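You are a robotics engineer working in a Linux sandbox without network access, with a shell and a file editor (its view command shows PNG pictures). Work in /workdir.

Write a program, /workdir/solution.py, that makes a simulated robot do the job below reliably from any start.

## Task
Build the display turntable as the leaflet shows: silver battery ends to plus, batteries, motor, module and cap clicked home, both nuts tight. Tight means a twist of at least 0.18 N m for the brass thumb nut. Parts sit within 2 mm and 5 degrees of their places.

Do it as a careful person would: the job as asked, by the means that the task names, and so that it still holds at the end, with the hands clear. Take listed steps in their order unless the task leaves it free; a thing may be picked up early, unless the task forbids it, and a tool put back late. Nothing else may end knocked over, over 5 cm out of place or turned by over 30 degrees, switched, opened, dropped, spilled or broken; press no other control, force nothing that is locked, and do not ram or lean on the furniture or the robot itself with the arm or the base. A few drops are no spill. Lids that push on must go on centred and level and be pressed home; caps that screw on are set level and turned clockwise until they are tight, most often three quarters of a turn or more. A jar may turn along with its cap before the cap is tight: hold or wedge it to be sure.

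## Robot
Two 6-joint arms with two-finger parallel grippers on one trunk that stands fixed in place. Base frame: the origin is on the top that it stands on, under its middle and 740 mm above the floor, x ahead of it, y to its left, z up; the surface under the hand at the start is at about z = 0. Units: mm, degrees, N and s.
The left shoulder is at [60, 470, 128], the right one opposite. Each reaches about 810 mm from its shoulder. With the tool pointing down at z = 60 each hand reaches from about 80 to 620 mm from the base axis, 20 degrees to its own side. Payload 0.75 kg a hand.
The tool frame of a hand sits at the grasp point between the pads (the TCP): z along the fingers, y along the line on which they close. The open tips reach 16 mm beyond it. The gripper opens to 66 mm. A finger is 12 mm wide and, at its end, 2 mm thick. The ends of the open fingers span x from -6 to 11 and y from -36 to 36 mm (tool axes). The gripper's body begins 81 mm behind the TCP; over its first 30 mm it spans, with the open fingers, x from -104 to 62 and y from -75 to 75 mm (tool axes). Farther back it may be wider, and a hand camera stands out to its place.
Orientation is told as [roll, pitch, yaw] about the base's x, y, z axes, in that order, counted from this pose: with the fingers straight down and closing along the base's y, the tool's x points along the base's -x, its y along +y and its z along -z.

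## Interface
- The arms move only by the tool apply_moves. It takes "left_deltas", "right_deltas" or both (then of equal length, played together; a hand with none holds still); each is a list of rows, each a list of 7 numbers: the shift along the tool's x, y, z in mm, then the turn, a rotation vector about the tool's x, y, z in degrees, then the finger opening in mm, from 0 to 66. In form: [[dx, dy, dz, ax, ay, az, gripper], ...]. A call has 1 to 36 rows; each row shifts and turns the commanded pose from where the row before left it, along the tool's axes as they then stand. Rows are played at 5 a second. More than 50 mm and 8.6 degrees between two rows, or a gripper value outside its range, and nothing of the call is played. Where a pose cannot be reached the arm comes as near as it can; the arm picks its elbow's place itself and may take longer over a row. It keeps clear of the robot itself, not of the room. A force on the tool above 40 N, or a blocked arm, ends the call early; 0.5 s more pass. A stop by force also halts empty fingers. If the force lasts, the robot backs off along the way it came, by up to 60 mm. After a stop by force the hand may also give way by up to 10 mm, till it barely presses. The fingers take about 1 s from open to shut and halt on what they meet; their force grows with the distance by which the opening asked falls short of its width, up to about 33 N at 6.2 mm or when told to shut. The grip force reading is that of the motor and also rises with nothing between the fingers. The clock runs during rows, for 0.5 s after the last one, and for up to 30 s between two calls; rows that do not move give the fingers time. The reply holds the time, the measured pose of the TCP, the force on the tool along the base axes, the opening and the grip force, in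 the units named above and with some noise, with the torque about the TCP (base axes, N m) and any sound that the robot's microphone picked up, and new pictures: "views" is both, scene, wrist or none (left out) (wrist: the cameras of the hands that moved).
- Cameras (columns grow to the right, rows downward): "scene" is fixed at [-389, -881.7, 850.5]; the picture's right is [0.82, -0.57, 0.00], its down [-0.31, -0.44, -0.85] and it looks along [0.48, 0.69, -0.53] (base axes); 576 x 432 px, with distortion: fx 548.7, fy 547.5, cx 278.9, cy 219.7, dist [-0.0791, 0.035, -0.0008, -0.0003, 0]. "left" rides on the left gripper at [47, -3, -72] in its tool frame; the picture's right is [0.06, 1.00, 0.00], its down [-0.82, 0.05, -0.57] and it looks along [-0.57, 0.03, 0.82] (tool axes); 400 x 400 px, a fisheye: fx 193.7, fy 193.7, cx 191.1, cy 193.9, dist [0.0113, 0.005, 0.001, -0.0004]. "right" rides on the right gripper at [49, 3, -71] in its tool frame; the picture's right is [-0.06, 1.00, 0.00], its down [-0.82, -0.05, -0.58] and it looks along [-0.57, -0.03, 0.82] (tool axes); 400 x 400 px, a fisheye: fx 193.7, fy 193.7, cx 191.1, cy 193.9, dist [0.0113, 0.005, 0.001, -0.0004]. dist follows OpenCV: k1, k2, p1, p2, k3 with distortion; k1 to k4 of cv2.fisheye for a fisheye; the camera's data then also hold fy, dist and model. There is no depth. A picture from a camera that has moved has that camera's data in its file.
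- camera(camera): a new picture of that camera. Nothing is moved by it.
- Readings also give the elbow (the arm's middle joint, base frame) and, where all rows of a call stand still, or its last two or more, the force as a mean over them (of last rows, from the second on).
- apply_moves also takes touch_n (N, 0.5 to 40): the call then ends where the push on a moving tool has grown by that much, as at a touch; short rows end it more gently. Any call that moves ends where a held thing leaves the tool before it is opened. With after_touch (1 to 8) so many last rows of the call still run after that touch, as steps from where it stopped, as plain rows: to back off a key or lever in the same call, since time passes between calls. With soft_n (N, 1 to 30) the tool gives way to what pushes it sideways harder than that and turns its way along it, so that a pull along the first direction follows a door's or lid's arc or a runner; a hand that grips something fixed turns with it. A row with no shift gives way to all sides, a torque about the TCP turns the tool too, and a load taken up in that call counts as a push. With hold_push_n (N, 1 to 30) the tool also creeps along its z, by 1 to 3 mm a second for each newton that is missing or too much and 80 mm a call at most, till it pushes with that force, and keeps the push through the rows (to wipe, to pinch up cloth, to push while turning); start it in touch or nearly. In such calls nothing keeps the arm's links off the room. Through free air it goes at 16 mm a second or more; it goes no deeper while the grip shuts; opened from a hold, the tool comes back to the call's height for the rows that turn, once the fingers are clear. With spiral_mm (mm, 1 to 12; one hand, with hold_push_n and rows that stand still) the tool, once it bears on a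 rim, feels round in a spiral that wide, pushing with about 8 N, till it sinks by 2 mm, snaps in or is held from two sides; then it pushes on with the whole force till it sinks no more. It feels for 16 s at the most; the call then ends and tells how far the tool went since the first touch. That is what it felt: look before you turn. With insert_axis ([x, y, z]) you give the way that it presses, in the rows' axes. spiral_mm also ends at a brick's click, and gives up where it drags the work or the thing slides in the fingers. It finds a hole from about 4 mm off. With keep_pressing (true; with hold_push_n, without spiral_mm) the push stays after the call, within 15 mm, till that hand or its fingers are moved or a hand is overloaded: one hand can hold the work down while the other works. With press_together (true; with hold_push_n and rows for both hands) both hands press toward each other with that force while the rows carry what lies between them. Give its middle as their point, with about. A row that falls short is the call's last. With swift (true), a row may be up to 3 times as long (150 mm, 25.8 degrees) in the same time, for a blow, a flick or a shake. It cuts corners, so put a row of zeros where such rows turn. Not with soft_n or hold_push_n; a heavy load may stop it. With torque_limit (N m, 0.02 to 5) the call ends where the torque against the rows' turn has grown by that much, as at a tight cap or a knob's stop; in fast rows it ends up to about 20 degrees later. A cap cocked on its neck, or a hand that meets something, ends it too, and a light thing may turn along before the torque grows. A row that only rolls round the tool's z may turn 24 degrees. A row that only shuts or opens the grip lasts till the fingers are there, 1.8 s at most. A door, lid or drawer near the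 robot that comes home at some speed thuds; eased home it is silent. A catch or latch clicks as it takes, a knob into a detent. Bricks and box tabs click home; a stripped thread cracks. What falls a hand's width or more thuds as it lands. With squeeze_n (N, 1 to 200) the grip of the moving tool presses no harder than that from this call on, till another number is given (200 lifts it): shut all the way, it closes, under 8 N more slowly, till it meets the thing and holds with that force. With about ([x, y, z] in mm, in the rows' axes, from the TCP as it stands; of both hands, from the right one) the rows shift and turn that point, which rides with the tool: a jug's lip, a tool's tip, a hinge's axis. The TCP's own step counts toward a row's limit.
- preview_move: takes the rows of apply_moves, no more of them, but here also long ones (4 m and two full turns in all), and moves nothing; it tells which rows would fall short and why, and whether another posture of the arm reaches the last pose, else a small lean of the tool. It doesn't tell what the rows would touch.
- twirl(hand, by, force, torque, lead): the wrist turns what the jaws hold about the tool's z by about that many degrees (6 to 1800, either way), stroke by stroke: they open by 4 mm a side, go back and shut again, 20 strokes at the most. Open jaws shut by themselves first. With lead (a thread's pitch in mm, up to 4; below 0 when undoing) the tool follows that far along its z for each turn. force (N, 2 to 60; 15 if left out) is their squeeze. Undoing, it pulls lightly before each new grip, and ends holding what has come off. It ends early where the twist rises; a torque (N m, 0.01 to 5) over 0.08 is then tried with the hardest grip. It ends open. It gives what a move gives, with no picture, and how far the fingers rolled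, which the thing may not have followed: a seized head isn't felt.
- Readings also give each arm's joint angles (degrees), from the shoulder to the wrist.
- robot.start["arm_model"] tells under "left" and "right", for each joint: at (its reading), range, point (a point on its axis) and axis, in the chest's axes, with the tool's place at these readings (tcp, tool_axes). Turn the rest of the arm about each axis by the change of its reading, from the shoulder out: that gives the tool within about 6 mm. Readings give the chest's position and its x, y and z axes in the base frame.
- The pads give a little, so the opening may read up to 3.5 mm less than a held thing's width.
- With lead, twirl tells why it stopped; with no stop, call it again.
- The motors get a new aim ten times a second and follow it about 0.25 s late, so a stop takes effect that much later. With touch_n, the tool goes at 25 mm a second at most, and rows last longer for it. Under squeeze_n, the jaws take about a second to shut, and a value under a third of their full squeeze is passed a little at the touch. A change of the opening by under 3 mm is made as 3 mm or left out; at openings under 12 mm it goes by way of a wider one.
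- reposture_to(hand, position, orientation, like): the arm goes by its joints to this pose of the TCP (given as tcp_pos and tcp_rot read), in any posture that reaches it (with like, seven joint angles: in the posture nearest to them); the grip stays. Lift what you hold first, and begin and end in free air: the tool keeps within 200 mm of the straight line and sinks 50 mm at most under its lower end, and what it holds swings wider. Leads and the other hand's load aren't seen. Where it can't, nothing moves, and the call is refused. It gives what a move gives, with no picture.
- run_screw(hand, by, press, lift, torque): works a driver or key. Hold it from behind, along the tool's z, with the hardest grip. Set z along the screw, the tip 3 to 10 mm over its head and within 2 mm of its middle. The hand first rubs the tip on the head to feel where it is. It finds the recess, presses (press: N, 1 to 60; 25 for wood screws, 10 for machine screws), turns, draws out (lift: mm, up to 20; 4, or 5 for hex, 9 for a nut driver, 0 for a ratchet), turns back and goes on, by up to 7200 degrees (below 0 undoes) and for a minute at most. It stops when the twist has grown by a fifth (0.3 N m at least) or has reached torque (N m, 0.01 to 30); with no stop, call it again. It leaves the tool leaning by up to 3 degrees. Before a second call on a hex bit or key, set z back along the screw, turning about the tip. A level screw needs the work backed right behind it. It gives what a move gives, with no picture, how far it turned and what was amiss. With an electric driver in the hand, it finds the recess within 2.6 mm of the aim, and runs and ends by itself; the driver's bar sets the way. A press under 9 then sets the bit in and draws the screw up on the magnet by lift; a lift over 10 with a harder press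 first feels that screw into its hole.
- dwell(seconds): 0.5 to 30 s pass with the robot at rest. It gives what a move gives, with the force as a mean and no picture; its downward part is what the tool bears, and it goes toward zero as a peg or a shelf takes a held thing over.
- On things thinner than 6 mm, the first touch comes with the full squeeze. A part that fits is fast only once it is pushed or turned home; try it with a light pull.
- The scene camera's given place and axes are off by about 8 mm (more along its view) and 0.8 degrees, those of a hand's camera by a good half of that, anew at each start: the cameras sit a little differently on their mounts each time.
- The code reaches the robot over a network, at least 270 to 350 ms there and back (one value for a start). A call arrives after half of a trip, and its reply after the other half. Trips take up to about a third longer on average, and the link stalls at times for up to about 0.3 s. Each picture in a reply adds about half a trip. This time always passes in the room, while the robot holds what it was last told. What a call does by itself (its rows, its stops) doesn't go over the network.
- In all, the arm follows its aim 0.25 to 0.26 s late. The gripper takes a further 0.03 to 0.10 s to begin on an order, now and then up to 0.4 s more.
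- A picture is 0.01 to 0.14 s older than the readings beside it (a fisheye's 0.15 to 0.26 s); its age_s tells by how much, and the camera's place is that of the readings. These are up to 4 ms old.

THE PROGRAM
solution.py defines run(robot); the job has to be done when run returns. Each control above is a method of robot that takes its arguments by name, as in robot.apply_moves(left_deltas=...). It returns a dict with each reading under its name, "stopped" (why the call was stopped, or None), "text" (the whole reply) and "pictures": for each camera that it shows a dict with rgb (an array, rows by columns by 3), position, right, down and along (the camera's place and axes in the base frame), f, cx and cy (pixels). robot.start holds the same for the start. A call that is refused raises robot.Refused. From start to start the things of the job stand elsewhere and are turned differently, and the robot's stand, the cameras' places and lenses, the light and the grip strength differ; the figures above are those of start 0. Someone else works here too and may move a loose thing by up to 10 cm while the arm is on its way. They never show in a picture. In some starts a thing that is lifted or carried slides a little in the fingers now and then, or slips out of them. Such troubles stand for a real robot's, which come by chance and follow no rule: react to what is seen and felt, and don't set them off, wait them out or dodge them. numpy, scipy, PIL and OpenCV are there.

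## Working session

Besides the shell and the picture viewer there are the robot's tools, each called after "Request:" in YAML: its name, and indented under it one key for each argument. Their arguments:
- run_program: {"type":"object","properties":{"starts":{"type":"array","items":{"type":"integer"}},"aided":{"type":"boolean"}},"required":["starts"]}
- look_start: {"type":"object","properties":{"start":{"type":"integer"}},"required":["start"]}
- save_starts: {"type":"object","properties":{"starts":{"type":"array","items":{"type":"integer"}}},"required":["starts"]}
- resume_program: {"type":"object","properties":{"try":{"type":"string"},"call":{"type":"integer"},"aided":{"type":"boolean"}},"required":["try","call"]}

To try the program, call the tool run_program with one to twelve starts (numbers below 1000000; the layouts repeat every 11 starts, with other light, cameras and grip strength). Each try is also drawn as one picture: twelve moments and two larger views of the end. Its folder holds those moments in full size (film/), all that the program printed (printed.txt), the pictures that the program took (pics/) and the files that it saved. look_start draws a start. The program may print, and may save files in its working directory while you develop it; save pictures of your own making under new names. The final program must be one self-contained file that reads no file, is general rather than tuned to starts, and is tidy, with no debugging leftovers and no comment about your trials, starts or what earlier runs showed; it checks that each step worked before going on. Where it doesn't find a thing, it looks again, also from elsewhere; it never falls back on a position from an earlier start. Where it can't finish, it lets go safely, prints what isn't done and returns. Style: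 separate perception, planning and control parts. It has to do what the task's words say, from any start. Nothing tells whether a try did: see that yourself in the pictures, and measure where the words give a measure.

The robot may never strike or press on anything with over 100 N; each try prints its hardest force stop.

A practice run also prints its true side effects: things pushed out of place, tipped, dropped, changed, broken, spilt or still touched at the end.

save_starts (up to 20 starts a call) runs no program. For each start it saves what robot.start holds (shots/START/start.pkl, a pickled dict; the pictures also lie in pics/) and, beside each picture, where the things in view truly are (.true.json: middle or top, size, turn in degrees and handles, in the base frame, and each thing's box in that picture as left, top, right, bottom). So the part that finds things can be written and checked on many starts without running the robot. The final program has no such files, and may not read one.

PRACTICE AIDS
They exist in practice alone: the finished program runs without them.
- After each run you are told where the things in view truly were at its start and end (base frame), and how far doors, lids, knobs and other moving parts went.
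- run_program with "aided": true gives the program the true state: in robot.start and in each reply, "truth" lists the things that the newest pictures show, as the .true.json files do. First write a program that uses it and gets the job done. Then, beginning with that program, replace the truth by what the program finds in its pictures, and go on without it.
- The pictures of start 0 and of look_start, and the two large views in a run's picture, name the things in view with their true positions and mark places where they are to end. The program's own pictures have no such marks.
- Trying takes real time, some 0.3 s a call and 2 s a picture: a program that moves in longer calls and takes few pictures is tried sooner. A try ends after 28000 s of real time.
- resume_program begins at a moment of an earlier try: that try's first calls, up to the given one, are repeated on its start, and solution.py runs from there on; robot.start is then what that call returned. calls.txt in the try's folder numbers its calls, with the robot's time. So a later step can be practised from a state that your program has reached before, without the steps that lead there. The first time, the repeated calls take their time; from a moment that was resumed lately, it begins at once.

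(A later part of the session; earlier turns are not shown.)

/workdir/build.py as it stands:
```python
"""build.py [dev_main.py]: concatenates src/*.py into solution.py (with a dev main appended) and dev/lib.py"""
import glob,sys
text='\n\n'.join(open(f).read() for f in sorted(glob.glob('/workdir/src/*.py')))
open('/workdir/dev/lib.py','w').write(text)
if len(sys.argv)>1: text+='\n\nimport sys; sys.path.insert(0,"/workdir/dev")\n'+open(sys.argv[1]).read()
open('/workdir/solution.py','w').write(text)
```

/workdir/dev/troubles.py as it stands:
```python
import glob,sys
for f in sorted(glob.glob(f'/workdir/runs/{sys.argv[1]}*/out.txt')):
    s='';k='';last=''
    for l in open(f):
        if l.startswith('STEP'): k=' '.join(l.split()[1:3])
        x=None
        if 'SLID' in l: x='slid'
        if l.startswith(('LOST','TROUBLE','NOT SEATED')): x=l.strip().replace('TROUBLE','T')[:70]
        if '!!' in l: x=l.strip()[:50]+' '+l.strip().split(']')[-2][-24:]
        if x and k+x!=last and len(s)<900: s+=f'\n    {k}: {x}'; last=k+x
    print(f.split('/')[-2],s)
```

```bash
cd /workdir && cat src/25_workplace.py src/40_planning.py
```

```text
MAT = Shape([box(BOARD_SIZE, 0, BOARD_TOP)])
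LEAFLET_STAND = Shape([box((100, 440), -60, 330, (50, 0))])
STAND_PLACE = shift(170, 0, 0) @ pitch(31)  # from the mat's middle
WALL = 640.0                                # to the left of the mat's middle
MAST = Shape([rod(90, 0, 600)])
PEDESTAL = Shape([rod(206, 0, 80), rod(70, 80, 150)])
ROBOT_BODY = [(MAST, np.eye(4)), (PEDESTAL, shift(60, 470, 0)), (PEDESTAL, shift(60, -470, 0))]
GROUND_DOUBT = 2.5


@dataclass(eq=False)
class Part:
    kind: Kind
    pose: np.ndarray
    score: float = 1.0

    @property
    def position(self):
        return self.pose[:3, 3]

    @property
    def middle(self):
        return carry(self.pose, self.kind.patch_middle)

    @property
    def has_tumbled(self):
        return tilt_of(self.pose) > 65

    def overlaps(self, other):
        return length((self.middle - other.middle)[:2]) < max(self.kind.patch, other.kind.patch, 9) + 3


class Workplace:
    """Where everything is, as last seen."""

    def __init__(self, chassis):
        self.chassis = self.mat = chassis
        self.loose, self.built = [], []
        self.mishaps = []  # poses of a hand at which a grip has failed

    def move_chassis(self, chassis):
        for part in self.built:
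            part.pose = chassis @ inverse(self.chassis) @ part.pose
        self.chassis = chassis

    def note(self, parts):
        """Takes in new sightings, in place of what was thought to lie there."""
        self.loose = [old for old in self.loose if not any(map(old.overlaps, parts))] + parts

    def add_built(self, part):
        self.built.append(part)
        self.loose = [other for other in self.loose
                      if self.needed(other.kind) and length(other.position - part.position) > 10]

    def forget(self, part):
        self.loose = [other for other in self.loose if other is not part]

    def needed(self, kind):
        """How many parts of a kind are still to be fitted."""
        return sum(k is kind for k, _ in LEAFLET) - sum(part.kind is kind for part in self.built)

    def candidates(self, kind):
        """The best sightings of a kind, as many as are needed."""
        parts = [part for part in self.loose if part.kind is kind]
        return sorted(parts, key=lambda part: -part.score)[:self.needed(kind)]

    def floor(self, points):
        on_mat = (abs(carry(inverse(self.mat), points)[..., :2]) < BOARD_SIZE / 2).all(-1)
        return BOARD_TOP * on_mat

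    def from_wall(self, points):
        return WALL - carry(inverse(self.mat), points)[..., 1]

    def could_lie_at(self, point):
        """Whether a point is on the open bench, off the leaflet and the robot's own feet."""
        x, y, _ = carry(inverse(self.mat), point)
        on_bench = 40 < point[0] and x < 330 and -560 < y < WALL - 15
        on_leaflet = x > 162 and abs(y) < 228
        on_robot = any(shape.distance(carry(inverse(frame), [point * (X + Y)])) < 4 for shape, frame in ROBOT_BODY)
        return on_bench and not on_leaflet and not on_robot

    def assembly(self):
        return [(CHASSIS, self.chassis)] + [(part.kind.shape, part.pose) for part in self.built]

    def landmark(self):
        """What shows best where the chassis stands: the uppermost large thing of the assembly."""
        return [(shape, frame) for shape, frame in self.assembly() if shape.skin[:, 0].max() > 50][-1]

    def furniture(self):
        return [(LEAFLET_STAND, self.mat @ STAND_PLACE), *ROBOT_BODY]

    def room(self, points, but=None):
        """How far each point is from the nearest thing, up to 40 mm."""
        distance = np.minimum(self.from_wall(points), 40.0)
        loose = [(part.kind.shape, part.pose) for part in self.loose if part is not but]
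        for shape, frame in self.assembly() + self.furniture() + loose:
            local = carry(inverse(frame), points)
            near = ((local > shape.skin.min(0) - 40) & (local < shape.skin.max(0) + 40)).all(1)
            if near.any():
                distance[near] = np.minimum(distance[near], shape.distance(local[near]))
        return distance

    def from_ground(self, points):
        local = carry(inverse(self.mat), points)
        return np.minimum(local[:, 2], MAT.distance(local))

    def distance(self, points, but=None):
        """How far each point is from the nearest thing or the ground."""
        return np.minimum(self.room(points, but), self.from_ground(points + GROUND_DOUBT * Z))
# =====================================================================================
# Planning
# =====================================================================================

PAD = Fingers.PAD
LEANS = (0, 7, -7, 14, -14, 21, -21, 28, -28, 36, -36, 45, -45, 55, -55)
HAND_BODY = np.array([(x, y, -78.0) for x in np.linspace(-104, 66, 11) for y in np.linspace(-75, 75, 9)]
                     + [(x, y, z) for x in (-104, 80) for y in (-75, 0, 75) for z in (-115, -170)]
                     + [(x, y, -62.0) for x in (35, 50, 65) for y in (-18, 0, 18)])
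# Small turns of the hand about its pads, which a part follows as the jaws close.
SKEWS = [shift(*PAD) @ pose(turn((x, 0, z))) @ shift(*-PAD)
         for x, z in itertools.product((0, 15, -15), repeat=2)][1:]
RELAY_COST = 5.0


@lru_cache
def hand_points(opening):
    """Points on the hand, and the room that each needs."""
    points = np.vstack([Fingers(opening).surface(), HAND_BODY])
    return points, np.clip(1.0 + 0.07 * (Fingers.TIP_Z - points[:, 2]), 1.0, 8.0)


def hand_clearance(workplace, hand, opening, but=None):
    points, room = hand_points(round(opening))
    return float((workplace.distance(carry(hand, points), but) - room).min())


def widest_opening(workplace, hand, width, margins, but=None):
    """A part's width with the first of these margins that leaves the fingers clear."""
    openings = [min(width + margin, 66) for margin in margins]
    return next((opening for opening in openings if hand_clearance(workplace, hand, opening, but) > 2.5),
                openings[-1])


def elbow_room(workplace, arm, joints):
    return workplace.from_wall(arm.chain.elbow_corners(joints)).min() - 14


def posture(workplace, arm, hand):
    """The joint angles for a pose, or None if it is out of reach or the elbow has no room."""
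    joints = arm.solve(hand)
    return joints if joints is not None and elbow_room(workplace, arm, joints) > 0 else None


def outward(arm, point):
    return unit((point - arm.chain.shoulder) * (X + Y))


def roll_of(arm, hand):
    """How far a hand is turned from the arm's own direction."""
    return wrap(heading(np.cross(hand[:3, 1], Z)) - heading(outward(arm, hand[:3, 3])))


def aimed(arm, point, offset, roll, lean=(0, 0, 0)):
    """The pose of a hand that points down, rolled and leant, with a point at that offset from it."""
    rotation = turn(lean) @ turn(Z * (heading(outward(arm, point)) + roll)) @ POINTING_DOWN
    return pose(rotation, point - rotation @ offset)


def swerve(workplace, point, berth):
    """The level step that takes a point so far from the robot's mast and pedestals, and the wall."""
    step = -max(berth + 40 - workplace.from_wall(point), 0) * Y
    for shape, frame in ROBOT_BODY:
        offset = (point - frame[:3, 3]) * (X + Y)
        step = step + max(berth + shape.skin[:, 0].max() - length(offset), 0) * unit(offset + 60 * X)
    return step


def rest_pose(arm):
    return pose(POINTING_DOWN, arm.chain.shoulder + (280, -30 * np.sign(arm.chain.shoulder[1]), 92))


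def viewpoint(workplace, arm, point, offset, roll, lean=(0, 0, 0)):
    """A clear pose that is as near as can be to the aimed one, or None."""
    changes = itertools.product((0, 8, -8, 16, -16, 24, -24, 32, 40), (0, 30, -30), (0, 25, 50))
    for tip, swing, back in sorted(changes, key=lambda c: abs(c[0]) + 0.5 * abs(c[1]) + 0.6 * c[2]):
        hand = aimed(arm, point, offset + back * Z, roll + swing, lean + tip * np.cross(outward(arm, point), Z))
        if (arm.chain.stretch(hand) < 0.97 and hand_clearance(workplace, hand, 66) > 10
                and posture(workplace, arm, hand) is not None and not arm.meets_own_body(hand)):
            return hand
    return None


def survey_points(workplace, stagger):
    """Points of the bench to look at, in rows across the mat, each with the roll of the hand.

    A staggered survey also looks back at the robot's feet, where things may have rolled.
    """
    points = []
    for row, y in enumerate(np.arange(-400, 560, 180) + 90 * stagger):
        xs = np.array([-170, -10, 140]) + 45 * stagger
        points += [(carry(workplace.mat, (x, y, BOARD_TOP)), 60 * stagger) for x in xs[::(-1) ** row]
                   if abs(y) > 130 or x < -80]
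    for y in (60, 180, 300) if stagger else ():
        points = [(np.array([170.0, -y, 0]), 110), *points, (np.array([170.0, y, 0]), -110)]
    return points


def grip_of(kind, yaw, lean):
    """The hand's pose in a part's frame."""
    height = kind.tips + 7 * abs(np.sin(lean * RAD)) + (Fingers.TIP_Z - PAD[2]) * np.cos(lean * RAD)
    height += (0.4 * kind.height - height) * ramp(abs(lean), 100, 130)
    return spin(yaw) @ shift(0, 0, height) @ pitch(lean) @ pose(POINTING_DOWN) @ shift(*-PAD)


def way_out(part, grip):
    """The way up along the faces by which a part is gripped, for each mm of height."""
    normal = part.pose[:3, :3] @ part.kind.face(grip[:3, 1])
    return (Z - normal[2] * normal) / (1 - normal[2] ** 2)


def strain(arm, hand):
    """A quick measure of how awkward a pose is for an arm."""
    stretch = arm.chain.stretch(moved(hand, 20 * Z))
    if stretch > 0.988:
        return np.inf
    roll = roll_of(arm, hand)
    return ((max(stretch - 0.89, 0) / 0.05) ** 2 + (angle_between(hand[:3, 2], -Z) / 16) ** 2
            + (roll / 150) ** 2 + (max(abs(roll) - 140, 0) / 15) ** 2)


def crowding(workplace, arm, hand, opening, but=None, slack=0.0):
    """A measure of how near the hand comes to other things; infinite if it cannot be there."""
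    raised, clearance = moved(hand, 20 * Z), hand_clearance(workplace, hand, opening, but)
    joints = posture(workplace, arm, raised) if clearance > -slack else None
    if (joints is None or arm.solve(hand) is None
            or any(arm.meets_own_body(moved(hand, up * Z)) for up in (0, 22, 45))):
        return np.inf
    rooms = np.array([clearance / 2, hand_clearance(workplace, raised, opening, but) / 12,
                      elbow_room(workplace, arm, joints) / 25])
    mishaps = sum(abs(gap(hand, other)).max() < 12 for other in workplace.mishaps)
    return np.maximum(1 - rooms, 0) ** 2 @ (3, 6, 6) + 2 * mishaps


def easiest(workplace, arm, hands, opening, but=None, slack=0.0):
    """The cost of the best of these poses of the hand, and that pose or None."""
    best = np.inf, None
    for cost, hand in sorted(((strain(arm, hand), hand) for hand in hands), key=lambda item: item[0]):
        if cost >= best[0]:
            break
        cost += crowding(workplace, arm, hand, opening, but, slack)
        if cost < best[0]:
            best = cost, hand
    return best


def turns_of(target, symmetry):
    return [target @ spin(k * 360 / symmetry) for k in range(symmetry)]


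@dataclass
class Carry:
    """A way to take a part somewhere: to its seat or, for another grip, to one of some stopovers."""
    cost: float = np.inf
    grip: np.ndarray = None
    stopovers: list = None


def grip_groups(kind, symmetry):
    """Leans with their grips, in groups that a target with that symmetry does not tell apart."""
    yaws = np.arange(kind.grip_turns) * 360 / kind.grip_turns
    count = len(yaws) if kind.length else len(yaws) // symmetry
    return [(lean, [grip_of(kind, yaw, lean) for yaw in yaws[first::count]])
            for lean in LEANS for first in range(count)]


def plan_carry(workplace, arm, part, targets, bound=np.inf, but=None, groups=None):
    """The grip with which an arm best takes a part to one of these poses."""
    kind, best, but = part.kind, Carry(bound), but or part
    options = []
    for lean, grips in groups or grip_groups(kind, len(targets)):
        takes, puts = [part.pose @ grip for grip in grips], [target @ grips[0] for target in targets]
        width, putting = kind.span(grips[0]), min(strain(arm, hand) for hand in puts)
        for skewed in (False, True) if len(grips) == 1 and not groups else (False,):
            hands = [takes[0] @ skew for skew in SKEWS] if skewed else takes
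            oddness = (lean / 20) ** 2 + 2 * (width > kind.width) + 4 * skewed
            options.append((oddness + putting + min(strain(arm, hand) for hand in hands), oddness, width, hands, puts))
    for least, oddness, width, takes, puts in sorted(options, key=lambda option: option[0]):
        if least >= best.cost:
            break
        taking, hand = easiest(workplace, arm, takes, width + 9, but)
        if taking < best.cost:
            cost = oddness + taking + easiest(workplace, arm, puts, width + 6, but)[0]
            if cost < best.cost:
                best = Carry(cost, inverse(part.pose) @ hand)
    return best if best.grip is not None else Carry()


def free_spots(workplace, part, arms):
    """Level places before the robot with room for a part; those that suit these arms come first."""
    radius, spots = max(part.kind.radius, 16), []
    for x, y in itertools.product(np.arange(115, 480, 12), np.arange(-300, 301, 15)):
        floors = workplace.floor((x, y, 0) + (radius + 6) * circle(16))
        spot = np.array([x, y, floors[0]])
        cost = sum(strain(arm, aimed(arm, spot, 20 * Z, 0)) for arm in arms) + (y / 400) ** 2
        if np.ptp(floors) == 0 and cost < np.inf and workplace.could_lie_at(spot + radius * X):
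            room = workplace.room(spot + disc(radius) + 6 * Z, part).min()
            if room > 7:
                spots.append((cost + 3 * (1 - room / 40) ** 2 + (length(swerve(workplace, spot, 135)) / 55) ** 2, spot))
    chosen = []
    for _, spot in sorted(spots, key=lambda item: item[0]):
        if all(length(spot - other) > 30 for other in chosen):
            chosen.append(spot)
    return [shift(*spot) for spot in chosen]


def plan_righting(workplace, arm, part):
    """How a part that has tumbled is tipped onto its foot, or else laid where that can be done."""
    best, kind, spots = Carry(), part.kind, free_spots(workplace, part, [arm])[:3]
    for yaw in np.arange(kind.grip_turns) * 360 / kind.grip_turns:
        x_up, y_up, z_up = (part.pose @ spin(yaw))[2, :3]
        if abs(y_up) > 0.3 or x_up > 0.3:
            continue
        tilt = heading((z_up, -x_up)) % 360
        groups = [(lean / 2, [grip_of(kind, yaw + side, wrap(sign * (lean - tilt)))])
                  for lean in LEANS for side, sign in ((0, 1), (180, -1))]
        for spot in spots:
            facing = spot @ spin(heading(-outward(arm, spot[:3, 3])))
            standing = [turned @ kind.tipped(26, yaw) for turned in turns_of(spot, 24)]
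            lying, askew, inverted = (
                [facing @ spin(aside) @ kind.tipped(angle, yaw) for aside in asides] for angle, asides in (
                    (np.clip(tilt, 90, 102), (0, 30, -30)), (np.clip(tilt, 90, 102), (60, -60, 90, -90, 120, -120)),
                    (180, (0, 30, -30))))
            for detour, targets in zip(np.array([0, 3, 6, 10]) * RELAY_COST, (standing, lying, askew, inverted)):
                way = plan_carry(workplace, arm, part, targets, best.cost - detour, groups=groups)
                if way.grip is not None:
                    best = Carry(way.cost + detour, way.grip, targets)
    return best


def plan_delivery(workplace, arm, arms, part, targets):
    """How an arm best starts a part on its way to one of these poses, straight or by way of a stopover."""
    if part.has_tumbled:
        return plan_righting(workplace, arm, part)
    would_wedge = part.kind is MOTOR and tilt_of(part.pose) > 15  # it has to be gripped dead upright
    best = Carry() if would_wedge else plan_carry(workplace, arm, part, targets)
    for second in arms:
        for spot in free_spots(workplace, part, {arm, second})[:3] if best.cost > RELAY_COST + 1 else ():
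            bound = best.cost - RELAY_COST
            last = plan_carry(workplace, second, Part(part.kind, spot), targets, bound, part)
            if last.cost < bound:
                stopovers = turns_of(spot, 24)
                first = plan_carry(workplace, arm, part, stopovers, bound - last.cost)
                if first.cost < np.inf:
                    best = Carry(first.cost + last.cost + RELAY_COST, first.grip, stopovers)
    return best


def within_reach(workplace, arm, hand):
    """That pose, or else one that the arm can take: nearer, farther from the shoulder, or less leant."""
    away = outward(arm, hand[:3, 3])
    for _ in range(60):
        joints = arm.solve(hand)
        if arm.chain.stretch(hand) > 0.985:
            hand = moved(hand, -4 * away)
        elif joints is None and arm.chain.stretch(hand) > 0.6:
            hand = pose(turn_between(hand[:3, 2], hand[:3, 2] - 0.15 * Z) @ hand[:3, :3], hand[:3, 3])
        elif joints is None or elbow_room(workplace, arm, joints) < 8:
            hand = moved(hand, 8 * away)
        else:
            break
    return hand


def loaded_clearance(workplace, arm, hand, opening):
    """How clear of everything a hand and what it holds would be at that pose."""
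    if arm.load is None:
        return hand_clearance(workplace, hand, opening)
    skin = carry(hand @ arm.held, arm.load.shape.skin)
    return min(hand_clearance(workplace, hand, arm.width), workplace.distance(skin).min())


def detours(workplace, arm, ends):
    """Lists of stops from one pose to another: ever higher, then also ever wider of the robot."""
    low, high = sorted(end[2, 3] for end in ends)
    for berth, height in itertools.product((0, 145, 200), np.arange(low, high + 170, 20)):
        legs = []
        for end in ends:
            up, aside = max(height - end[2, 3], 0) * Z, swerve(workplace, end[:3, 3], berth)
            steps = [up] * int(up[2] > 3) + [up + aside] * int(aside.any())
            legs.append([within_reach(workplace, arm, moved(end, step)) for step in steps])
        yield legs[0] + legs[1][::-1] + [ends[1]]


def plan_travel(workplace, arm, goal, opening):
    """Joint angles along the first way to a pose that keeps the hand and its load clear.

    Away from its ends a way should have 22 mm of room. The share of that which it has is its ease.
    """
    ends = (arm.hand, goal)
    at_ends = min(loaded_clearance(workplace, arm, end, opening) for end in ends) - 1
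    least, best = min(at_ends - 4, 0), (0.15, None)
    for way in filter(None, map(arm.route, detours(workplace, arm, ends))):
        ease = 1.0
        for joints in way:
            hand = arm.calibration.hand(joints)
            aside = min(length((hand - end)[:2, 3]) + length(gap(hand, end)[3:]) for end in ends)
            wanted, room = min(at_ends + 0.5 * aside, 22), loaded_clearance(workplace, arm, hand, opening)
            ease = min(ease, (room - least) / (wanted - least), 1.3 + elbow_room(workplace, arm, joints) / 8)
            if ease < best[0]:
                break
        if ease == 1:
            return way
        best = max(best, (ease, way), key=lambda item: item[0])
    log("  tight travel", 100 * best[0], ends[0][:3, 3], goal[:3, 3], min(elbow_room(workplace, arm, q) for q in best[1] or [arm.joints]), min(loaded_clearance(workplace, arm, arm.calibration.hand(q), opening) for q in best[1] or [arm.joints]), at_ends)
    if best[1] is None:
        raise Trouble(f"the {arm.side} arm finds no clear way to {goal[:3, 3].round()}")
    return best[1]
```

```bash
cd /workdir && cat src/50_control.py; cat dev/m_full.py; cat dev/res.sh; cat dev/x_edge.py
```

```text
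# =====================================================================================
# Control
# =====================================================================================

class Arm:
    """One arm with its hand. Poses are true ones, as far as the calibration knows them.

    The joints are springs with friction: each stays put while the motor's aim is within a dead
    band. A turn of the aim also shakes the wrist a little, so the last of a way is made of shifts.
    """

    STIFFNESS = np.array([90.0, 250.0, 220.0, 45.0, 86.0, 20.0]) * RAD  # N m per degree
    BORNE = 5.5  # N: an upward force that is more than the joints' friction

    def __init__(self, robot, side):
        self.robot, self.side = robot, side
        self.chain = Chain(robot.start, side)
        self.heard = ""
        self._take(robot.start)
        self._forget_aim()
        self.load = self.held = None  # the kind of part in the hand, and its pose there
        self.opening = float(np.clip(self.width, 0, 66))
        mount = inverse(self.chain.forward(self.joints)) @ camera_pose(robot.start["pictures"][side])
        self.calibration = Calibration(self.chain, mount)

    # ---- state

    @property
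    def hand(self):
        return self.calibration.hand(self.joints)

    def _take(self, reply):
        side = self.side
        rotation = Rotation.from_euler("xyz", reply[side + "_tcp_rot"], degrees=True).as_matrix()
        coarse = np.array(reply[side + "_joint angles"], float)[JOINTS]
        tool = self.chain.base @ pose(rotation @ POINTING_DOWN, reply[side + "_tcp_pos"])
        self.joints = self.chain.refine(tool, coarse)
        self.width = reply[side + "_gripper_width"]
        self.force = np.array(reply.get(side + "_mean force") or reply[side + "_force"], float)
        self.torque = np.array(reply[side + "_torque"], float)
        self.heard += str(reply.get("heard") or "")
        self.reply = reply

    def _forget_aim(self):
        """After a stop the motors' aim is only known to be about where the arm is."""
        self.aim, self.knows_aim = self.chain.holding(self.joints), False

    def miss(self, goal, point):
        """The way from a point of the tool to where it would be at that pose."""
        return carry(goal, point) - carry(self.hand, point)

    @property
    def span(self):
        """The load's width between the jaws."""
        return self.load.span(inverse(self.held))

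    def has_lost_load(self):
        return self.load is not None and self.width < 0.5 * self.span

    def check_hold(self):
        if self.has_lost_load():
            raise Trouble(f"the {self.load.name} has slipped out")

    def picture(self):
        return Picture(self.reply["pictures"][self.side], self.joints, self.width, self.calibration)

    def solve(self, frame, seed=None):
        """The readings at which the hand truly is at that pose, or None if out of reach."""
        joints = self.chain.inverse(frame, None if seed is None else seed + self.calibration.zeros)
        if joints is None:
            return None
        joints = joints - self.calibration.zeros
        low, high = self.chain.limits.T
        return joints if ((joints > low + 3) & (joints < high - 3)).all() else None

    def jacobian(self, point):
        return self.chain.jacobian(self.joints + self.calibration.zeros, point)[0]

    # ---- calls to the robot

    def play(self, aims, opening=None, still=1, look=False):
        """Sends the motors' aim through these joint angles; returns a picture if asked to."""
        self.opening = self.opening if opening is None else float(np.clip(opening, 0, 66))
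        steps, here, frame = [], self.aim, self.chain.forward(self.aim)
        for aim in aims:
            whole = gap(frame, self.chain.forward(aim))
            count = int(max(length(whole[:3]) / 44, length(whole[3:]) / 7.8, abs(aim - here).max() / 7.8)) + 1
            for joints in np.linspace(here, aim, count + 1)[1:]:
                step = gap(frame, self.chain.forward(joints))
                steps.append(np.r_[step[:3].round(1), step[3:].round(2)])  # as the robot rounds them
                frame = frame @ nudge(steps[-1])
            here = aim
        self._send(steps + [np.zeros(6)] * still, self.chain.refine(frame, here), look)
        return self.picture() if look else None

    def roll(self, angle, rate=23.0, still=1, **options):
        """Turns the last joint alone, by at most `rate` degrees a row; clockwise is positive."""
        count = int(abs(angle) / rate) + 1
        stride = round(angle / count, 2)
        aim = self.chain.refine(self.chain.forward(self.aim) @ spin(count * stride),
                                self.aim + count * stride * self.chain.clockwise)
        self._send([np.r_[0, 0, 0, stride * Z]] * count + [np.zeros(6)] * still, aim, **options)

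    def _send(self, steps, aim, look=False, **options):
        rows = [[*map(float, step), self.opening] for step in steps]
        for first in range(0, len(rows), 36):
            views = "wrist" if look and first + 36 >= len(rows) else "none"
            self._take(self.robot.apply_moves(
                **{self.side + "_deltas": rows[first:first + 36]}, views=views, **options))
            if self.reply["stopped"] or "short" in self.reply["text"]:
                self._forget_aim()
                raise Stopped(f"the {self.side} arm stopped: {self.reply['stopped'] or 'out of reach'}")
        self.aim = aim

    def reposture(self, joints):
        """Goes to these joint angles in a way that leaves the motors' aim exactly known."""
        tool = inverse(self.chain.base) @ self.chain.forward(joints)
        angles = Rotation.from_matrix(tool[:3, :3] @ POINTING_DOWN).as_euler("xyz", degrees=True)
        self._take(self.robot.reposture_to(
            hand=self.side, position=tool[:3, 3].tolist(), orientation=angles.tolist(),
            like=np.insert(joints, 2, 0.0).tolist()))
        self.aim, self.knows_aim = np.array(joints), True

    def meets_own_body(self, frame):
        """Asks the robot whether a pose close to the arm's pedestal is barred."""
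        inward = (self.chain.shoulder - frame[:3, 3]) * (X + Y)
        joints = self.solve(moved(frame, 4 * unit(inward))) if length(inward) < 235 else None
        if joints is None:
            return False
        row = [*map(float, gap(self.chain.forward(self.aim), self.chain.forward(joints))), 66.0]
        return "no clear posture" in self.robot.preview_move(**{self.side + "_deltas": [row]})["text"]

    def set_opening(self, opening):
        self.play([], opening, still=2)

    def look(self):
        return self.play([], still=2, look=True)

    # ---- free moves

    def route(self, stops, stride=28.0):
        """Joint angles along a smooth way round the shoulder through these poses, or None."""
        way = [self.joints]
        for stop in stops:
            start, end = way[-1], self.solve(stop)
            if end is None:
                return None
            ends = [self.calibration.hand(q)[:3, 3] - self.chain.shoulder for q in (start, end)]
            polar = np.array([(length(v[:2]), heading(v) * RAD, v[2]) for v in ends])
            count = int(max(length(ends[1] - ends[0]) / stride, abs(end - start)[3:].max() / 6.5)) + 1
            for even in np.arange(1, count + 1) / count:
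                share = even - 0.6 * np.sin(2 * np.pi * even) / (2 * np.pi) * (count > 3)
                radius, bearing, height = polar[0] + share * (polar[1] - polar[0])
                blend = start + share * (end - start)
                position = self.chain.shoulder + (radius * np.cos(bearing), radius * np.sin(bearing), height)
                joints = self.solve(pose(self.calibration.hand(blend)[:3, :3], position), blend)
                way.append(blend if joints is None else joints)
        return way[1:]

    def follow(self, way, opening=None, look=False):
        return self.play([self.chain.holding(joints) for joints in way], opening, 3 if look else 1, look)

    def go(self, goal, opening=None, look=False, stride=28.0):
        way = self.route([goal], stride)
        if way is None:
            raise Trouble(f"the {self.side} arm cannot reach {goal[:3, 3].round()}")
        return self.follow(way, opening, look)

    def rise(self, height, look=False, way=Z):
        """Lifts the hand in a straight line, as far as the arm reaches."""
        start, zeros, joints, aims = self.hand, self.calibration.zeros, self.joints, []
        for up in np.linspace(0, height, int(height / 8) + 2)[1:]:
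            higher = moved(start, up * way)
            if self.chain.stretch(higher) > 0.993:
                break
            joints = self.chain.refine(higher, joints + zeros) - zeros
            aims.append(self.chain.holding(joints, joints - self.joints))
        return self.play(aims, still=3 if look else 1, look=look)

    # ---- fine moves

    def align(self, goal, point, onward=-Z):
        """Turns all joints so that the hand, and above all a point of it, comes to a pose close by.

        They are left ready to go on that way.
        """
        twist = turn_of(goal[:3, :3] @ self.hand[:3, :3].T)
        motion = np.linalg.solve(self.jacobian(point), np.r_[self.miss(goal, point), twist])
        ready = np.linalg.solve(self.jacobian(point), np.r_[10 * onward, 0, 0, 0]) * (0, 1, 1, 0, 0, 0)
        self.play([self.chain.holding(self.joints + motion, way) for way in (motion, motion, ready)])

    def glide(self, step, point):
        """Moves a point of the tool by a small step, without a turn of the aim.

        The waist's aim is taken across its dead band for that, or else to the middle of it.
        The straighter the arm is, the less of a step along it is made at once.
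        """
        swing, command = self.jacobian(point)[:3, 0], self.chain.forward(self.aim)
        lead = (command - self.chain.forward(self.joints))[:3, 3] @ unit(swing)
        aside, radial = step @ unit(swing), np.cross(unit(swing), Z)
        most = 12 * (1 - self.chain.stretch(command))
        step = step + radial * (np.clip(step @ radial, -most, most) - step @ radial)
        if abs(aside) < 0.25:
            slack = -lead - aside
        else:
            slack = np.sign(aside) * max(self.chain.WAIST_FRICTION * length(swing) - np.sign(aside) * lead, 0)
        self.play([self.chain.refine(moved(command, step + slack * unit(swing)), self.aim)])

    def descend(self, goal, point, height, steering=0.55, stride=2.5, way=Z):
        """Lets a point of the tool sink to some height over its place, unless something bears it.

        `steering` is the share of its error beside that way up that each step makes good.
        Returns the height that it is at.
        """
        miss, lag = self.miss(goal, point), 0.0
        while -miss[2] > height + 0.6 and "snap" not in self.heard:
            down = np.clip(-miss[2] - height, 1.2, stride)
            self.glide(steering * (miss - miss[2] * way) - down * way, point)
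            before, miss = miss, self.miss(goal, point)
            shortfall = 0.4 * down - (miss - before)[2]
            lag = max(lag + shortfall, 0)
            log("     glide", -miss, turn_of(self.hand[:3, :3] @ goal[:3, :3].T), self.force, lag, self.heard)
            if lag > 3.4 or (shortfall > 0 and self.force[2] > self.BORNE):
                break
        return -miss[2]

    def approach(self, goal, point, start, end, way=Z):
        """Lines the hand up at one height over a pose, and comes down to another."""
        self.heard = ""
        self.align(moved(goal, start * way), point)
        return self.descend(goal, point, end, way=way)

    def relax(self, opening=None):
        self.play([self.chain.holding(self.joints)], opening, still=1 if opening is None else 2)

    def bear_down(self, goal, point, force):
        """Has a point of the tool push straight down and give way sideways, turned as at that pose."""
        jacobian = self.jacobian(point)
        upright = np.linalg.solve(jacobian, np.r_[0, 0, 0, turn_of(goal[:3, :3] @ self.hand[:3, :3].T)])
        lead = jacobian[2] * -force / (1000 * RAD * self.STIFFNESS)
        sinking = np.linalg.solve(jacobian, np.r_[-Z, 0, 0, 0])
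        self.play([self.chain.holding(self.joints + upright, sinking) + lead])

    def push(self, goal, point, limit, lowest=-4.5):
        """Pushes down ever harder, till something clicks or it holds against that force.

        Returns the height of a point of the tool over its place; it is taken no lower than `lowest`.
        """
        force, stalled, height = 6.0, 0, -self.miss(goal, point)[2]
        while stalled < 2 and height > lowest and "snap" not in self.heard:
            self.bear_down(goal, point, force)
            before, height = height, -self.miss(goal, point)[2]
            log("     push", force, -self.miss(goal, point), turn_of(self.hand[:3, :3] @ goal[:3, :3].T), self.force, self.heard)
            if before - height < 1.0:
                stalled += force >= limit
                force = min(force + 5, limit)
        return height
from rec import Rec
import pickle, json, glob, time, traceback
WORDS={'battery':BATTERY,'module':MODULE,'motor':MOTOR,'white':WHITE,'yellow':YELLOW,'blue':BLUE,'red d':RED,'top plate':PLATE,'nut':NUT,'ball':BALL,'platter':PLATTER,'cap':CAP}
class Pk(pickle.Pickler):
    def persistent_id(s,o):
        if isinstance(o,Kind): return ('kind',o.name)
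        if isinstance(o,Rec): return ('robot',)
        if isinstance(o,type) and o.__name__ in globals() and globals()[o.__name__] is o and o is not Rec and o.__module__==Kind.__module__: return ('class',o.__name__)
    def reducer_override(s,o):
        if type(o).__module__==Kind.__module__ and not isinstance(o,type) and hasattr(o,'__dict__'):
            d={k:v for k,v in o.__dict__.items() if k not in('_slopes','clear','staggers')}|({'_slopes':{}} if isinstance(o,Picture) else {})
            return object.__new__,(type(o),),d
        return NotImplemented
def load(robot,run,tag):
    class U(pickle.Unpickler):
        def persistent_load(s,i): return robot if i[0]=='robot' else globals()[i[1]] if i[0]=='class' else [k for k in WORDS.values() if k.name==i[1]][0]
    return U(open(glob.glob(f'/workdir/runs/{run}*/state_{tag}.pkl')[0],'rb')).load()
_install=Builder.install; _run=run; T0=time.time()
WP=[None]
def install(self,kind,seat):
    WP[0]=self
    robot=self.crew.arms[0].robot; i=len(LEAFLET)-len(self.steps)
    with open(f'state_{i}.pkl','wb') as f: Pk(f).dump(self)
    log('STEP',i,kind.name,'call',robot.n,'sim',max(a.reply['time_s'] for a in self.crew.arms),'wall',time.time()-T0,'cpu',time.process_time())
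    _install(self,kind,seat)
Builder.install=install
CAP_S=3800; CAP_T=9; TR=[0]; _eh=Builder.empty_hands
def eh(self): TR[0]+=1; _eh(self)
Builder.empty_hands=eh
_take=Arm._take; KNOWN=('stops so far','time_s','left_','right_','chest','left joints','right joints','pictures','truth')
def take(self,reply):
    _take(self,reply)
    if reply['time_s']>CAP_S or TR[0]>CAP_T: raise RuntimeError('DEV CAP')
    x=[l for l in reply['text'].splitlines() if not l.startswith(KNOWN)]
    if x and x!=['heard: snap'] and self.robot.n: log('  !!',self.robot.n,x,self.hand[:3,3],self.width)
Arm._take=take
def report(arm,tag):
    k=arm.load; arm.robot.note('inhand',kind=k.name,side=arm.side,grasp=arm.held,held=arm.held); TT=arm.reply.get('truth') or []
    T=[t for t in TT if any(w in t['name'] and v is k for w,v in WORDS.items()) and abs(t['centre'][2]-arm.hand[2,3])<28 and length(np.subtract(t['centre'],arm.hand[:3,3]))<50]
    C=[t for t in TT if 'chassis' in t['name']]; e=''
    if T and C:
        w=WP[0].workplace; est=carry(inverse(w.chassis)@arm.hand@arm.held,(0,0,k.height/2)); tr=turn(Z*(-90-C[0]['yaw']))@(np.array(T[0]['centre'])-(*C[0]['centre'][:2],0))
        xa=unit((inverse(w.chassis)@arm.hand)[:3,0]*(X+Y)); d=est-tr
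        if length(tr[:2])<110: e=f'ERR {arm.side} {k.name}| {d[0]:.2f} {d[1]:.2f} {d[2]:.2f} {d@xa:.2f} {d@np.cross(xa,Z):.2f}'
    log('    pic',arm.robot.n,'held',arm.held[:3,3],'tilt',tilt_of(arm.hand@arm.held),'w',arm.width,[(t['centre'],t['tilt']) for t in T],e)
_slid=Handler.has_slid
def has_slid(arm,picture):
    res=_slid(arm,picture); report(arm,'hover'); return res
Handler.has_slid=staticmethod(has_slid)
RESUME=None; UNTIL=16
def run(robot):
    robot=Rec(robot)
    try:
        if RESUME:
            b=load(robot,*RESUME); b.scout.staggers=itertools.cycle((1.0,-1.0,0.5,0.0))
            for a in b.crew.arms: a._take(robot.start); a._forget_aim(); a.opening=float(np.clip(a.width,0,66))
            while len(b.steps)>16-UNTIL: b.install(*b.steps[0]); b.steps.pop(0)
            b.withdraw()
        else: _run(robot)
    except Exception: log(traceback.format_exc()); print(traceback.format_exc()[-150:])
    import resource; log('END',robot.n,time.time()-T0,'cpu',time.process_time(),'MB',resource.getrusage(0).ru_maxrss//1000)
#!/bin/bash
# res.sh RUN STEP UNTIL : builds solution.py for resume_program
cd /workdir; sed "s/^RESUME=None; UNTIL=16/RESUME=('$1',$2); UNTIL=$3/" dev/m_full.py > dev/m_res.py; python3 build.py dev/m_res.py

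CAP_S=6000; CAP_T=30
def spoil(self,rng,kind,offsets):
    w=self.workplace
    for attempt in range(3):
        try:
            parts=[p for p in w.candidates(kind) if not getattr(p,'spoilt',0)]
            if not parts: return
            part=parts[0]; arm=self.crew.nearest(part.position); part=self.scout.inspect(arm,part)
            if tilt_of(part.pose)>10: part.spoilt=1; return
            for _ in range(60):
                d=rng.uniform(*offsets); s=1 if arm.side=='left' else -1
                at=(-150-d,s*rng.uniform(20,330)) if rng.random()<.6 else (rng.uniform(-100,130),s*(400+d))
                spot=w.mat@shift(*at,BOARD_TOP)@spin(rng.uniform(0,360))
                if w.room(spot[:3,3]+disc(25)+8*Z,part).min()<22: continue
                T=turns_of(spot,24 if kind.is_round else 2); way=plan_carry(w,arm,part,T,4)
                if way.grip is not None: break
            else: return
            self.handler.pick(arm,part,way.grip); target,_=self.handler.bring(arm,T,26)
            arm.approach(target@inverse(arm.held),arm.held[:3,3],18,rng.uniform(1,4)); arm.load=None; arm.relax(); arm.set_opening(widest_opening(w,arm.hand,kind.width,(38,30,20))); arm.set_opening(arm.opening); arm.rise(45,look=True)
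            p=Part(kind,target); p.spoilt=1; w.note([p])
            log('DROP',kind.name,np.array(at),d,[(t['centre'],t['tilt']) for t in arm.reply['truth'] if any(x in t['name'] and v is kind for x,v in WORDS.items()) and length(np.subtract(t['centre'],target[:3,3]))<100])
            return
        except Trouble as e: log('spoil',e); self.empty_hands()
def build(self):
    WP[0]=self
    rng=np.random.default_rng(int(abs(self.crew.arms[0].joints).sum()*1000))
    self.scout.get_bearings(); self.scout.survey()
    for kind,o in ((MOTOR,(0,10)),(NUT,(0,6)),(MODULE,(0,7)),(CAP,(0,7))): spoil(self,rng,kind,o)
    self.scout.staggers=itertools.cycle((0.0,1.0,-1.0,0.5)); self.scout.survey()
    while self.steps:
        try: self.install(*self.steps[0])
        except Trouble as e:
            log('FAILED',e); print('FAILED',self.steps[0][0].name); k,seat=self.steps[0]
            if k not in(MODULE,MOTOR,NUT,CAP): raise
            self.workplace.built.append(Part(k,self.workplace.chassis@seat)); TR[0]=0
        self.steps.pop(0)
Builder.build=build
_persist=Builder.persist
Builder.persist=lambda s,a,n:_persist(s,a,min(n,7))
```

```bash
cd /workdir && python3 build.py dev/m_full.py && cd dev && cat t204.py par.sh t211.py dbg.py && time ./par.sh t204.py "yellow gear,nut,motor" | tail -30
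```

```text
# evaluate take_stock on cached surveys
from dbg import *
import sys,os
WORDS={'battery':BATTERY,'module':MODULE,'motor':MOTOR,'white':WHITE,'yellow':YELLOW,'blue':BLUE,'red d':RED,'top plate':PLATE,'nut':NUT,'ball':BALL,'platter':PLATTER,'cap':CAP}
def kind_of(t): return next((k for w,k in WORDS.items() if w in t['name']),None)
files=sorted(glob.glob('surv/*.pkl'))[int(sys.argv[1])::2]
kinds=[KINDS[k] for k in sys.argv[2].split(',')]
for f in files:
    w,ps,T=U(open(f,'rb')).load()
    w.loose=[p for p in w.loose if p.kind not in kinds]
    C=[t for t in T if 'chassis' in t['name']]; M=w.chassis@spin(-90-C[0]['yaw'])@shift(-C[0]['centre'][0],-C[0]['centre'][1],0) if C else np.eye(4)
    T=[t|{'centre':carry(M,np.array(t['centre'],float))} for t in T if 'bottle' not in t['name']]
    found=take_stock(w,ps,kinds); out=[]
    for k in kinds:
        tr=[t for t in T if kind_of(t) is k]; seen=[]
        for t in tr:
            if any(length(np.subtract(t['centre'],c))<10 for c in seen): continue
            seen.append(t['centre'])
            m=[p for p in found if p.kind is k and length((carry(p.pose,k.height/2*Z)-t['centre'])[:2])<14]
            out.append(f"{k.name[:3]}{'/%d'%t['tilt'] if t['tilt']>5 else ''} "+(f"{m[0].score:.2f}" if m else 'MISS'))
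        out+=[f"FALSE {k.name[:3]} {p.score:.2f} {p.position.round()}" for p in found if p.kind is k and not any(length((carry(p.pose,k.height/2*Z)-t['centre'])[:2])<14 for t in tr)]
    print(f[5:-4],' | '.join(out),flush=True)
#!/bin/bash
s=$1; shift
(OMP_NUM_THREADS=1 python3 $s 0 "$@" > a.out 2>&1 & OMP_NUM_THREADS=1 python3 $s 1 "$@" > b.out 2>&1; wait); cat a.out b.out | sort
from dbg import *
import sys
def show(run,lo,hi,word,k=6,far=260,test=lambda t:t['centre'][2]<25):
    R=Run(run,lo,hi); out=[]
    for p in R.pics(lo,hi):
        T=[t for t in p.truth if word in t['name'] and test(t)]
        if T:
            t=min(T,key=lambda t:length(p.eye-t['centre'])); c=np.array(t['centre'],float)
            if length(p.eye-c)<far and p.shows(p.project(c+disc(12))[None]).all(): out.append(label(crop(p,c,40,200),f'{run[-2:]} {p.n} {length(p.eye-c):.0f} {t["tilt"]}'))
    out=out[:k]
    while len(out)%6: out.append(out[0]*0)
    return out
if __name__=='__main__':
    sheet(show('041_start78',392,430,'motor',12)+show('041_start68',100,500,'motor',6)+show('041_start72',620,665,'module',6,170)+show('041_start72',705,760,'module',6,170),6)
"""helpers for full runs: R=Run('029_start14'); R.pic(n) -> Picture of call n; R.w(step)"""
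from tools import *
import glob,pickle,lib
KINDS={k.name:k for k,_ in LEAFLET}
class U(pickle.Unpickler):
    def persistent_load(s,i): return None if i[0]=='robot' else getattr(lib,i[1]) if i[0]=='class' else KINDS[i[1]]
class Run:
    def __init__(s,run,lo=0,hi=10**9):
        s.dir=glob.glob(f'/workdir/runs/{run}*')[0]; s.log={}; s.notes=[]
        with open(s.dir+'/log.pkl','rb') as f:
            while True:
                try: e=pickle.load(f)
                except (EOFError,pickle.UnpicklingError): break
                if e["name"].startswith("note"): s.notes.append(e)
                elif lo<=e["n"]<=hi and e["reply"]: s.log[e["n"]]=e
                if e['n']>hi: break
        s.b=s.state(min(int(p.split('_')[-1][:-4]) for p in glob.glob(s.dir+'/state_*.pkl')))
        s.arms={a.side:a for a in s.b.crew.arms}
    def state(s,i): return U(open(f'{s.dir}/state_{i}.pkl','rb')).load()
    def w(s,i): return s.state(i).crew.workplace
    def pic(s,n):
        r=s.log[n]['reply']; side=[k for k in r['pictures'] if k in s.arms][0]; a=s.arms[side]; a._take(r); p=a.picture(); p.side=side; p.n=n; p.truth=r.get('truth'); return p
    def pics(s,lo=0,hi=10**9): return [s.pic(n) for n,e in s.log.items() if lo<=n<=hi and n and e['reply'].get('pictures')]
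    def hand(s,n,side): a=s.arms[side]; a._take(s.log[n]['reply']); return a.hand
038_start33 yel 0.73 | nut 0.76 | nut 0.78 | mot 0.71
038_start34 yel 0.75 | nut 0.76 | nut 0.78 | mot 0.65
038_start35 yel 0.80 | nut/51 0.59 | nut/47 0.63 | mot 0.61
038_start36 yel 0.77 | nut 0.78 | nut 0.80 | mot 0.63
038_start37 yel 0.77 | nut 0.77 | nut 0.77 | mot 0.71
038_start38 yel/23 0.71 | nut 0.77 | nut 0.78 | mot 0.72
038_start39 yel 0.78 | nut 0.78 | nut 0.75 | mot 0.70
038_start40 yel 0.73 | nut 0.74 | nut 0.78 | mot 0.59
038_start41 yel/18 0.69 | nut 0.68 | nut 0.72 | mot 0.66
038_start42 yel 0.75 | nut 0.79 | nut/54 0.59 | mot 0.71
038_start43 yel 0.73 | nut 0.72 | nut 0.79 | mot 0.70
039_start44 yel 0.72 | nut 0.75 | nut 0.77 | mot 0.63
039_start45 yel 0.75 | nut 0.78 | nut 0.80 | mot 0.68
039_start46 yel 0.76 | nut/51 0.55 | nut/47 0.58 | mot 0.62
039_start47 yel 0.76 | nut 0.75 | nut 0.71 | mot 0.67
039_start48 yel 0.76 | nut 0.77 | nut 0.79 | mot 0.70
039_start49 yel/23 0.66 | nut 0.78 | nut 0.79 | mot 0.72
039_start50 yel 0.77 | nut 0.78 | nut 0.79 | mot 0.67 | FALSE mot 0.41 [214. -96.  10.]
039_start51 yel 0.73 | nut 0.76 | nut 0.79 | mot 0.65
039_start52 yel/18 0.69 | nut 0.71 | nut 0.75 | mot 0.73
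039_start53 yel 0.72 | nut 0.79 | nut/54 0.57 | mot 0.68
039_start54 yel 0.75 | nut 0.72 | nut 0.75 | mot 0.70
039_start55 yel 0.73 | nut 0.78 | nut 0.73 | mot 0.63
real	0m27.555s
user	0m49.905s
sys	0m2.822s
```

```bash
cd /workdir && python3 dev/troubles.py 041 | cut -c1-200 | head -90; cd dev && python3 t211.py
```

```text
041_start68 
    2 module: slid
    3 motor: T the motor is not where it was seen
    3 motor: T no motor is to be seen
    3 motor: T the motor is not where it was seen
    3 motor: T no motor is to be seen
    9 nut: !! 943 ['stopped in row 10 (left hand): the torque  [298.87  86.39  94.21
    10 nut: !! 1085 ['stopped in row 8 (right hand): the torqu  [413.28 -69.98  93.64
    11 ball: T the ball is not where it was seen
    13 ball: T the ball is not where it was seen
041_start69 
    9 nut: !! 1310 ['stopped in row 8 (left hand): the torque  [256.41  36.86  92.66
    10 nut: !! 1434 ['stopped in row 7 (right hand): the torqu [ 371.56 -119.56   92.4 
    15 cap: NOT SEATED?
    15 cap: T the cap has not stayed in its seat
    15 cap: T the cap is not where it was seen
041_start70 
    9 nut: !! 860 ['stopped in row 8 (left hand): the torque   [265.03 144.15  94.15
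    10 nut: !! 1039 ['stopped in row 12 (right hand): the torq  [383.33 -11.36  95.14
    11 ball: T the ball is not where it was seen
    15 cap: T the cap has moved
    15 cap: slid
041_start71 
    3 motor: slid
    5 yellow: T the yellow gear has moved
    5 yellow: T the yellow gear is not where it was seen
    9 nut: !! 1093 ['stopped in row 9 (left hand): the torque  [300.74  82.01  93.47
    10 nut: !! 1237 ['stopped in row 10 (right hand): the torq  [416.09 -77.01  95.79
041_start72 
    2 module: T the module is not where it was seen
    2 module: !! 750 ['left hand out of reach, approached as far  [228.17 155.05  98.41
    3 motor: slid
    9 nut: !! 1181 ['stopped in row 10 (left hand): the torqu  [270.28  44.14  94.19
    10 nut: !! 1332 ['stopped in row 8 (right hand): the torqu [ 387.8  -116.34   92.3 
041_start73 
    : !! 1 ['head pan, tilt: [9.7, 54.8]'] [341.5 438.9   [341.5 438.9 215.5
    : !! 2 ['head pan, tilt: [9.7, 54.8]'] [ 340.9 -439.  [ 340.9 -439.1  215.6
    : !! 3 ['head pan, tilt: [9.7, 54.8]'] [ 340.7 -439.  [ 340.7 -439.1  215.1
    : !! 4 ['head pan, tilt: [9.7, 54.8]'] [371.8 -77.3   [371.8 -77.3 214. 
    : !! 5 ['head pan, tilt: [9.7, 54.8]'] [330.3 -45.4   [330.3 -45.4 213.8
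    : !! 6 ['head pan, tilt: [9.7, 54.8]'] [346.02  71.3  [346.02  71.33 170.08
    : !! 7 ['head pan, tilt: [9.7, 54.8]'] [312.54  88.8  [312.54  88.85 156.86
    : !! 8 ['head pan, tilt: [9.7, 54.8]'] [307.33  72.3  [307.33  72.31 152.06
    : !! 9 ['head pan, tilt: [9.7, 54.8]'] [355.02  70.9  [355.02  70.95 179.4 
    : !! 10 ['head pan, tilt: [9.7, 54.8]'] [368.63  81.  [368.63  81.59 155.01
    : !! 11 ['head pan, tilt: [9.7, 54.8]'] [323.69 105.  [323.69 105.53 146.96
    : !! 12 ['head pan, tilt: [9.7, 54.8]'] [365.08  64.  [365.08  64.77 146.32
041_start74 
    9 nut: !! 1008 ['stopped in row 8 (left hand): the torque  [297.68 188.53  94.5 
    10 nut: T the nut has moved
    10 nut: T the nut is not where it was seen
    10 nut: T the nut does not run down its thread
    10 nut: T the fingers missed the nut
    10 nut: T the nut does not run down its thread
    15 cap: T the cap has moved
041_start75 
    : !! 97 ['stopped in row 9 (right hand): the held th [ 282.13 -109.66   73.54
    : LOST nut [ 282.13 -109.66   73.54] [-104.46 -230.35    0.  ]
    4 white: slid
    7 red: slid
    9 nut: !! 938 ['stopped in row 8 (left hand): the torque   [319.09 197.6   93.16
    10 nut: !! 1055 ['stopped in row 8 (left hand): the torque  [438.95  45.2   93.14
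041_start76 
    3 motor: T the motor has moved
    8 top: slid
    9 nut: !! 1104 ['stopped in row 10 (left hand): the torqu  [251.81  36.76  93.17
    10 nut: !! 1416 ['stopped in row 6 (right hand): the held   [188.95  46.15  58.11
    10 nut: T the right arm stopped: stopped in row 6 (right hand): the held thing
    10 nut: LOST nut [188.95  46.15  58.11] [-122.42   87.47   -0.42]
    10 nut: !! 1518 ['stopped in row 9 (right hand): the torqu [ 367.61 -119.83   95.61
041_start77 
    1 battery: !! 227 ['stopped in row 3 (left hand): the held th  [205.71 529.95  38.65
    1 battery: T the left arm stopped: stopped in row 3 (left hand): the held thing l
    1 battery: LOST battery [205.71 529.95  38.65] [-102.84  413.69    0.06]
    5 yellow: T the yellow gear has moved
    5 yellow: T the yellow gear is not where it was seen
    9 nut: !! 747 ['stopped in row 8 (left hand): the torque   [251.12 187.29  93.58
    10 nut: !! 881 ['stopped in row 9 (left hand): the torque   [364.7   32.04  94.94
    13 ball: T the ball is not where it was seen
    15 cap: T the cap has moved
041_start78 
    3 motor: T the motor is not where it was seen
    3 motor: T the motor has moved
    3 motor: T the motor is not where it was seen
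    9 nut: !! 933 ['stopped in row 9 (left hand): the torque   [297.61 190.64  93.6 
    10 nut: !! 1063 ['stopped in row 10 (left hand): the torqu  [415.3   35.42  92.06
    15 cap: T the cap has moved
    15 cap: slid
    15 cap: T the cap does not go into its place
    15 cap: T the cap has moved
```

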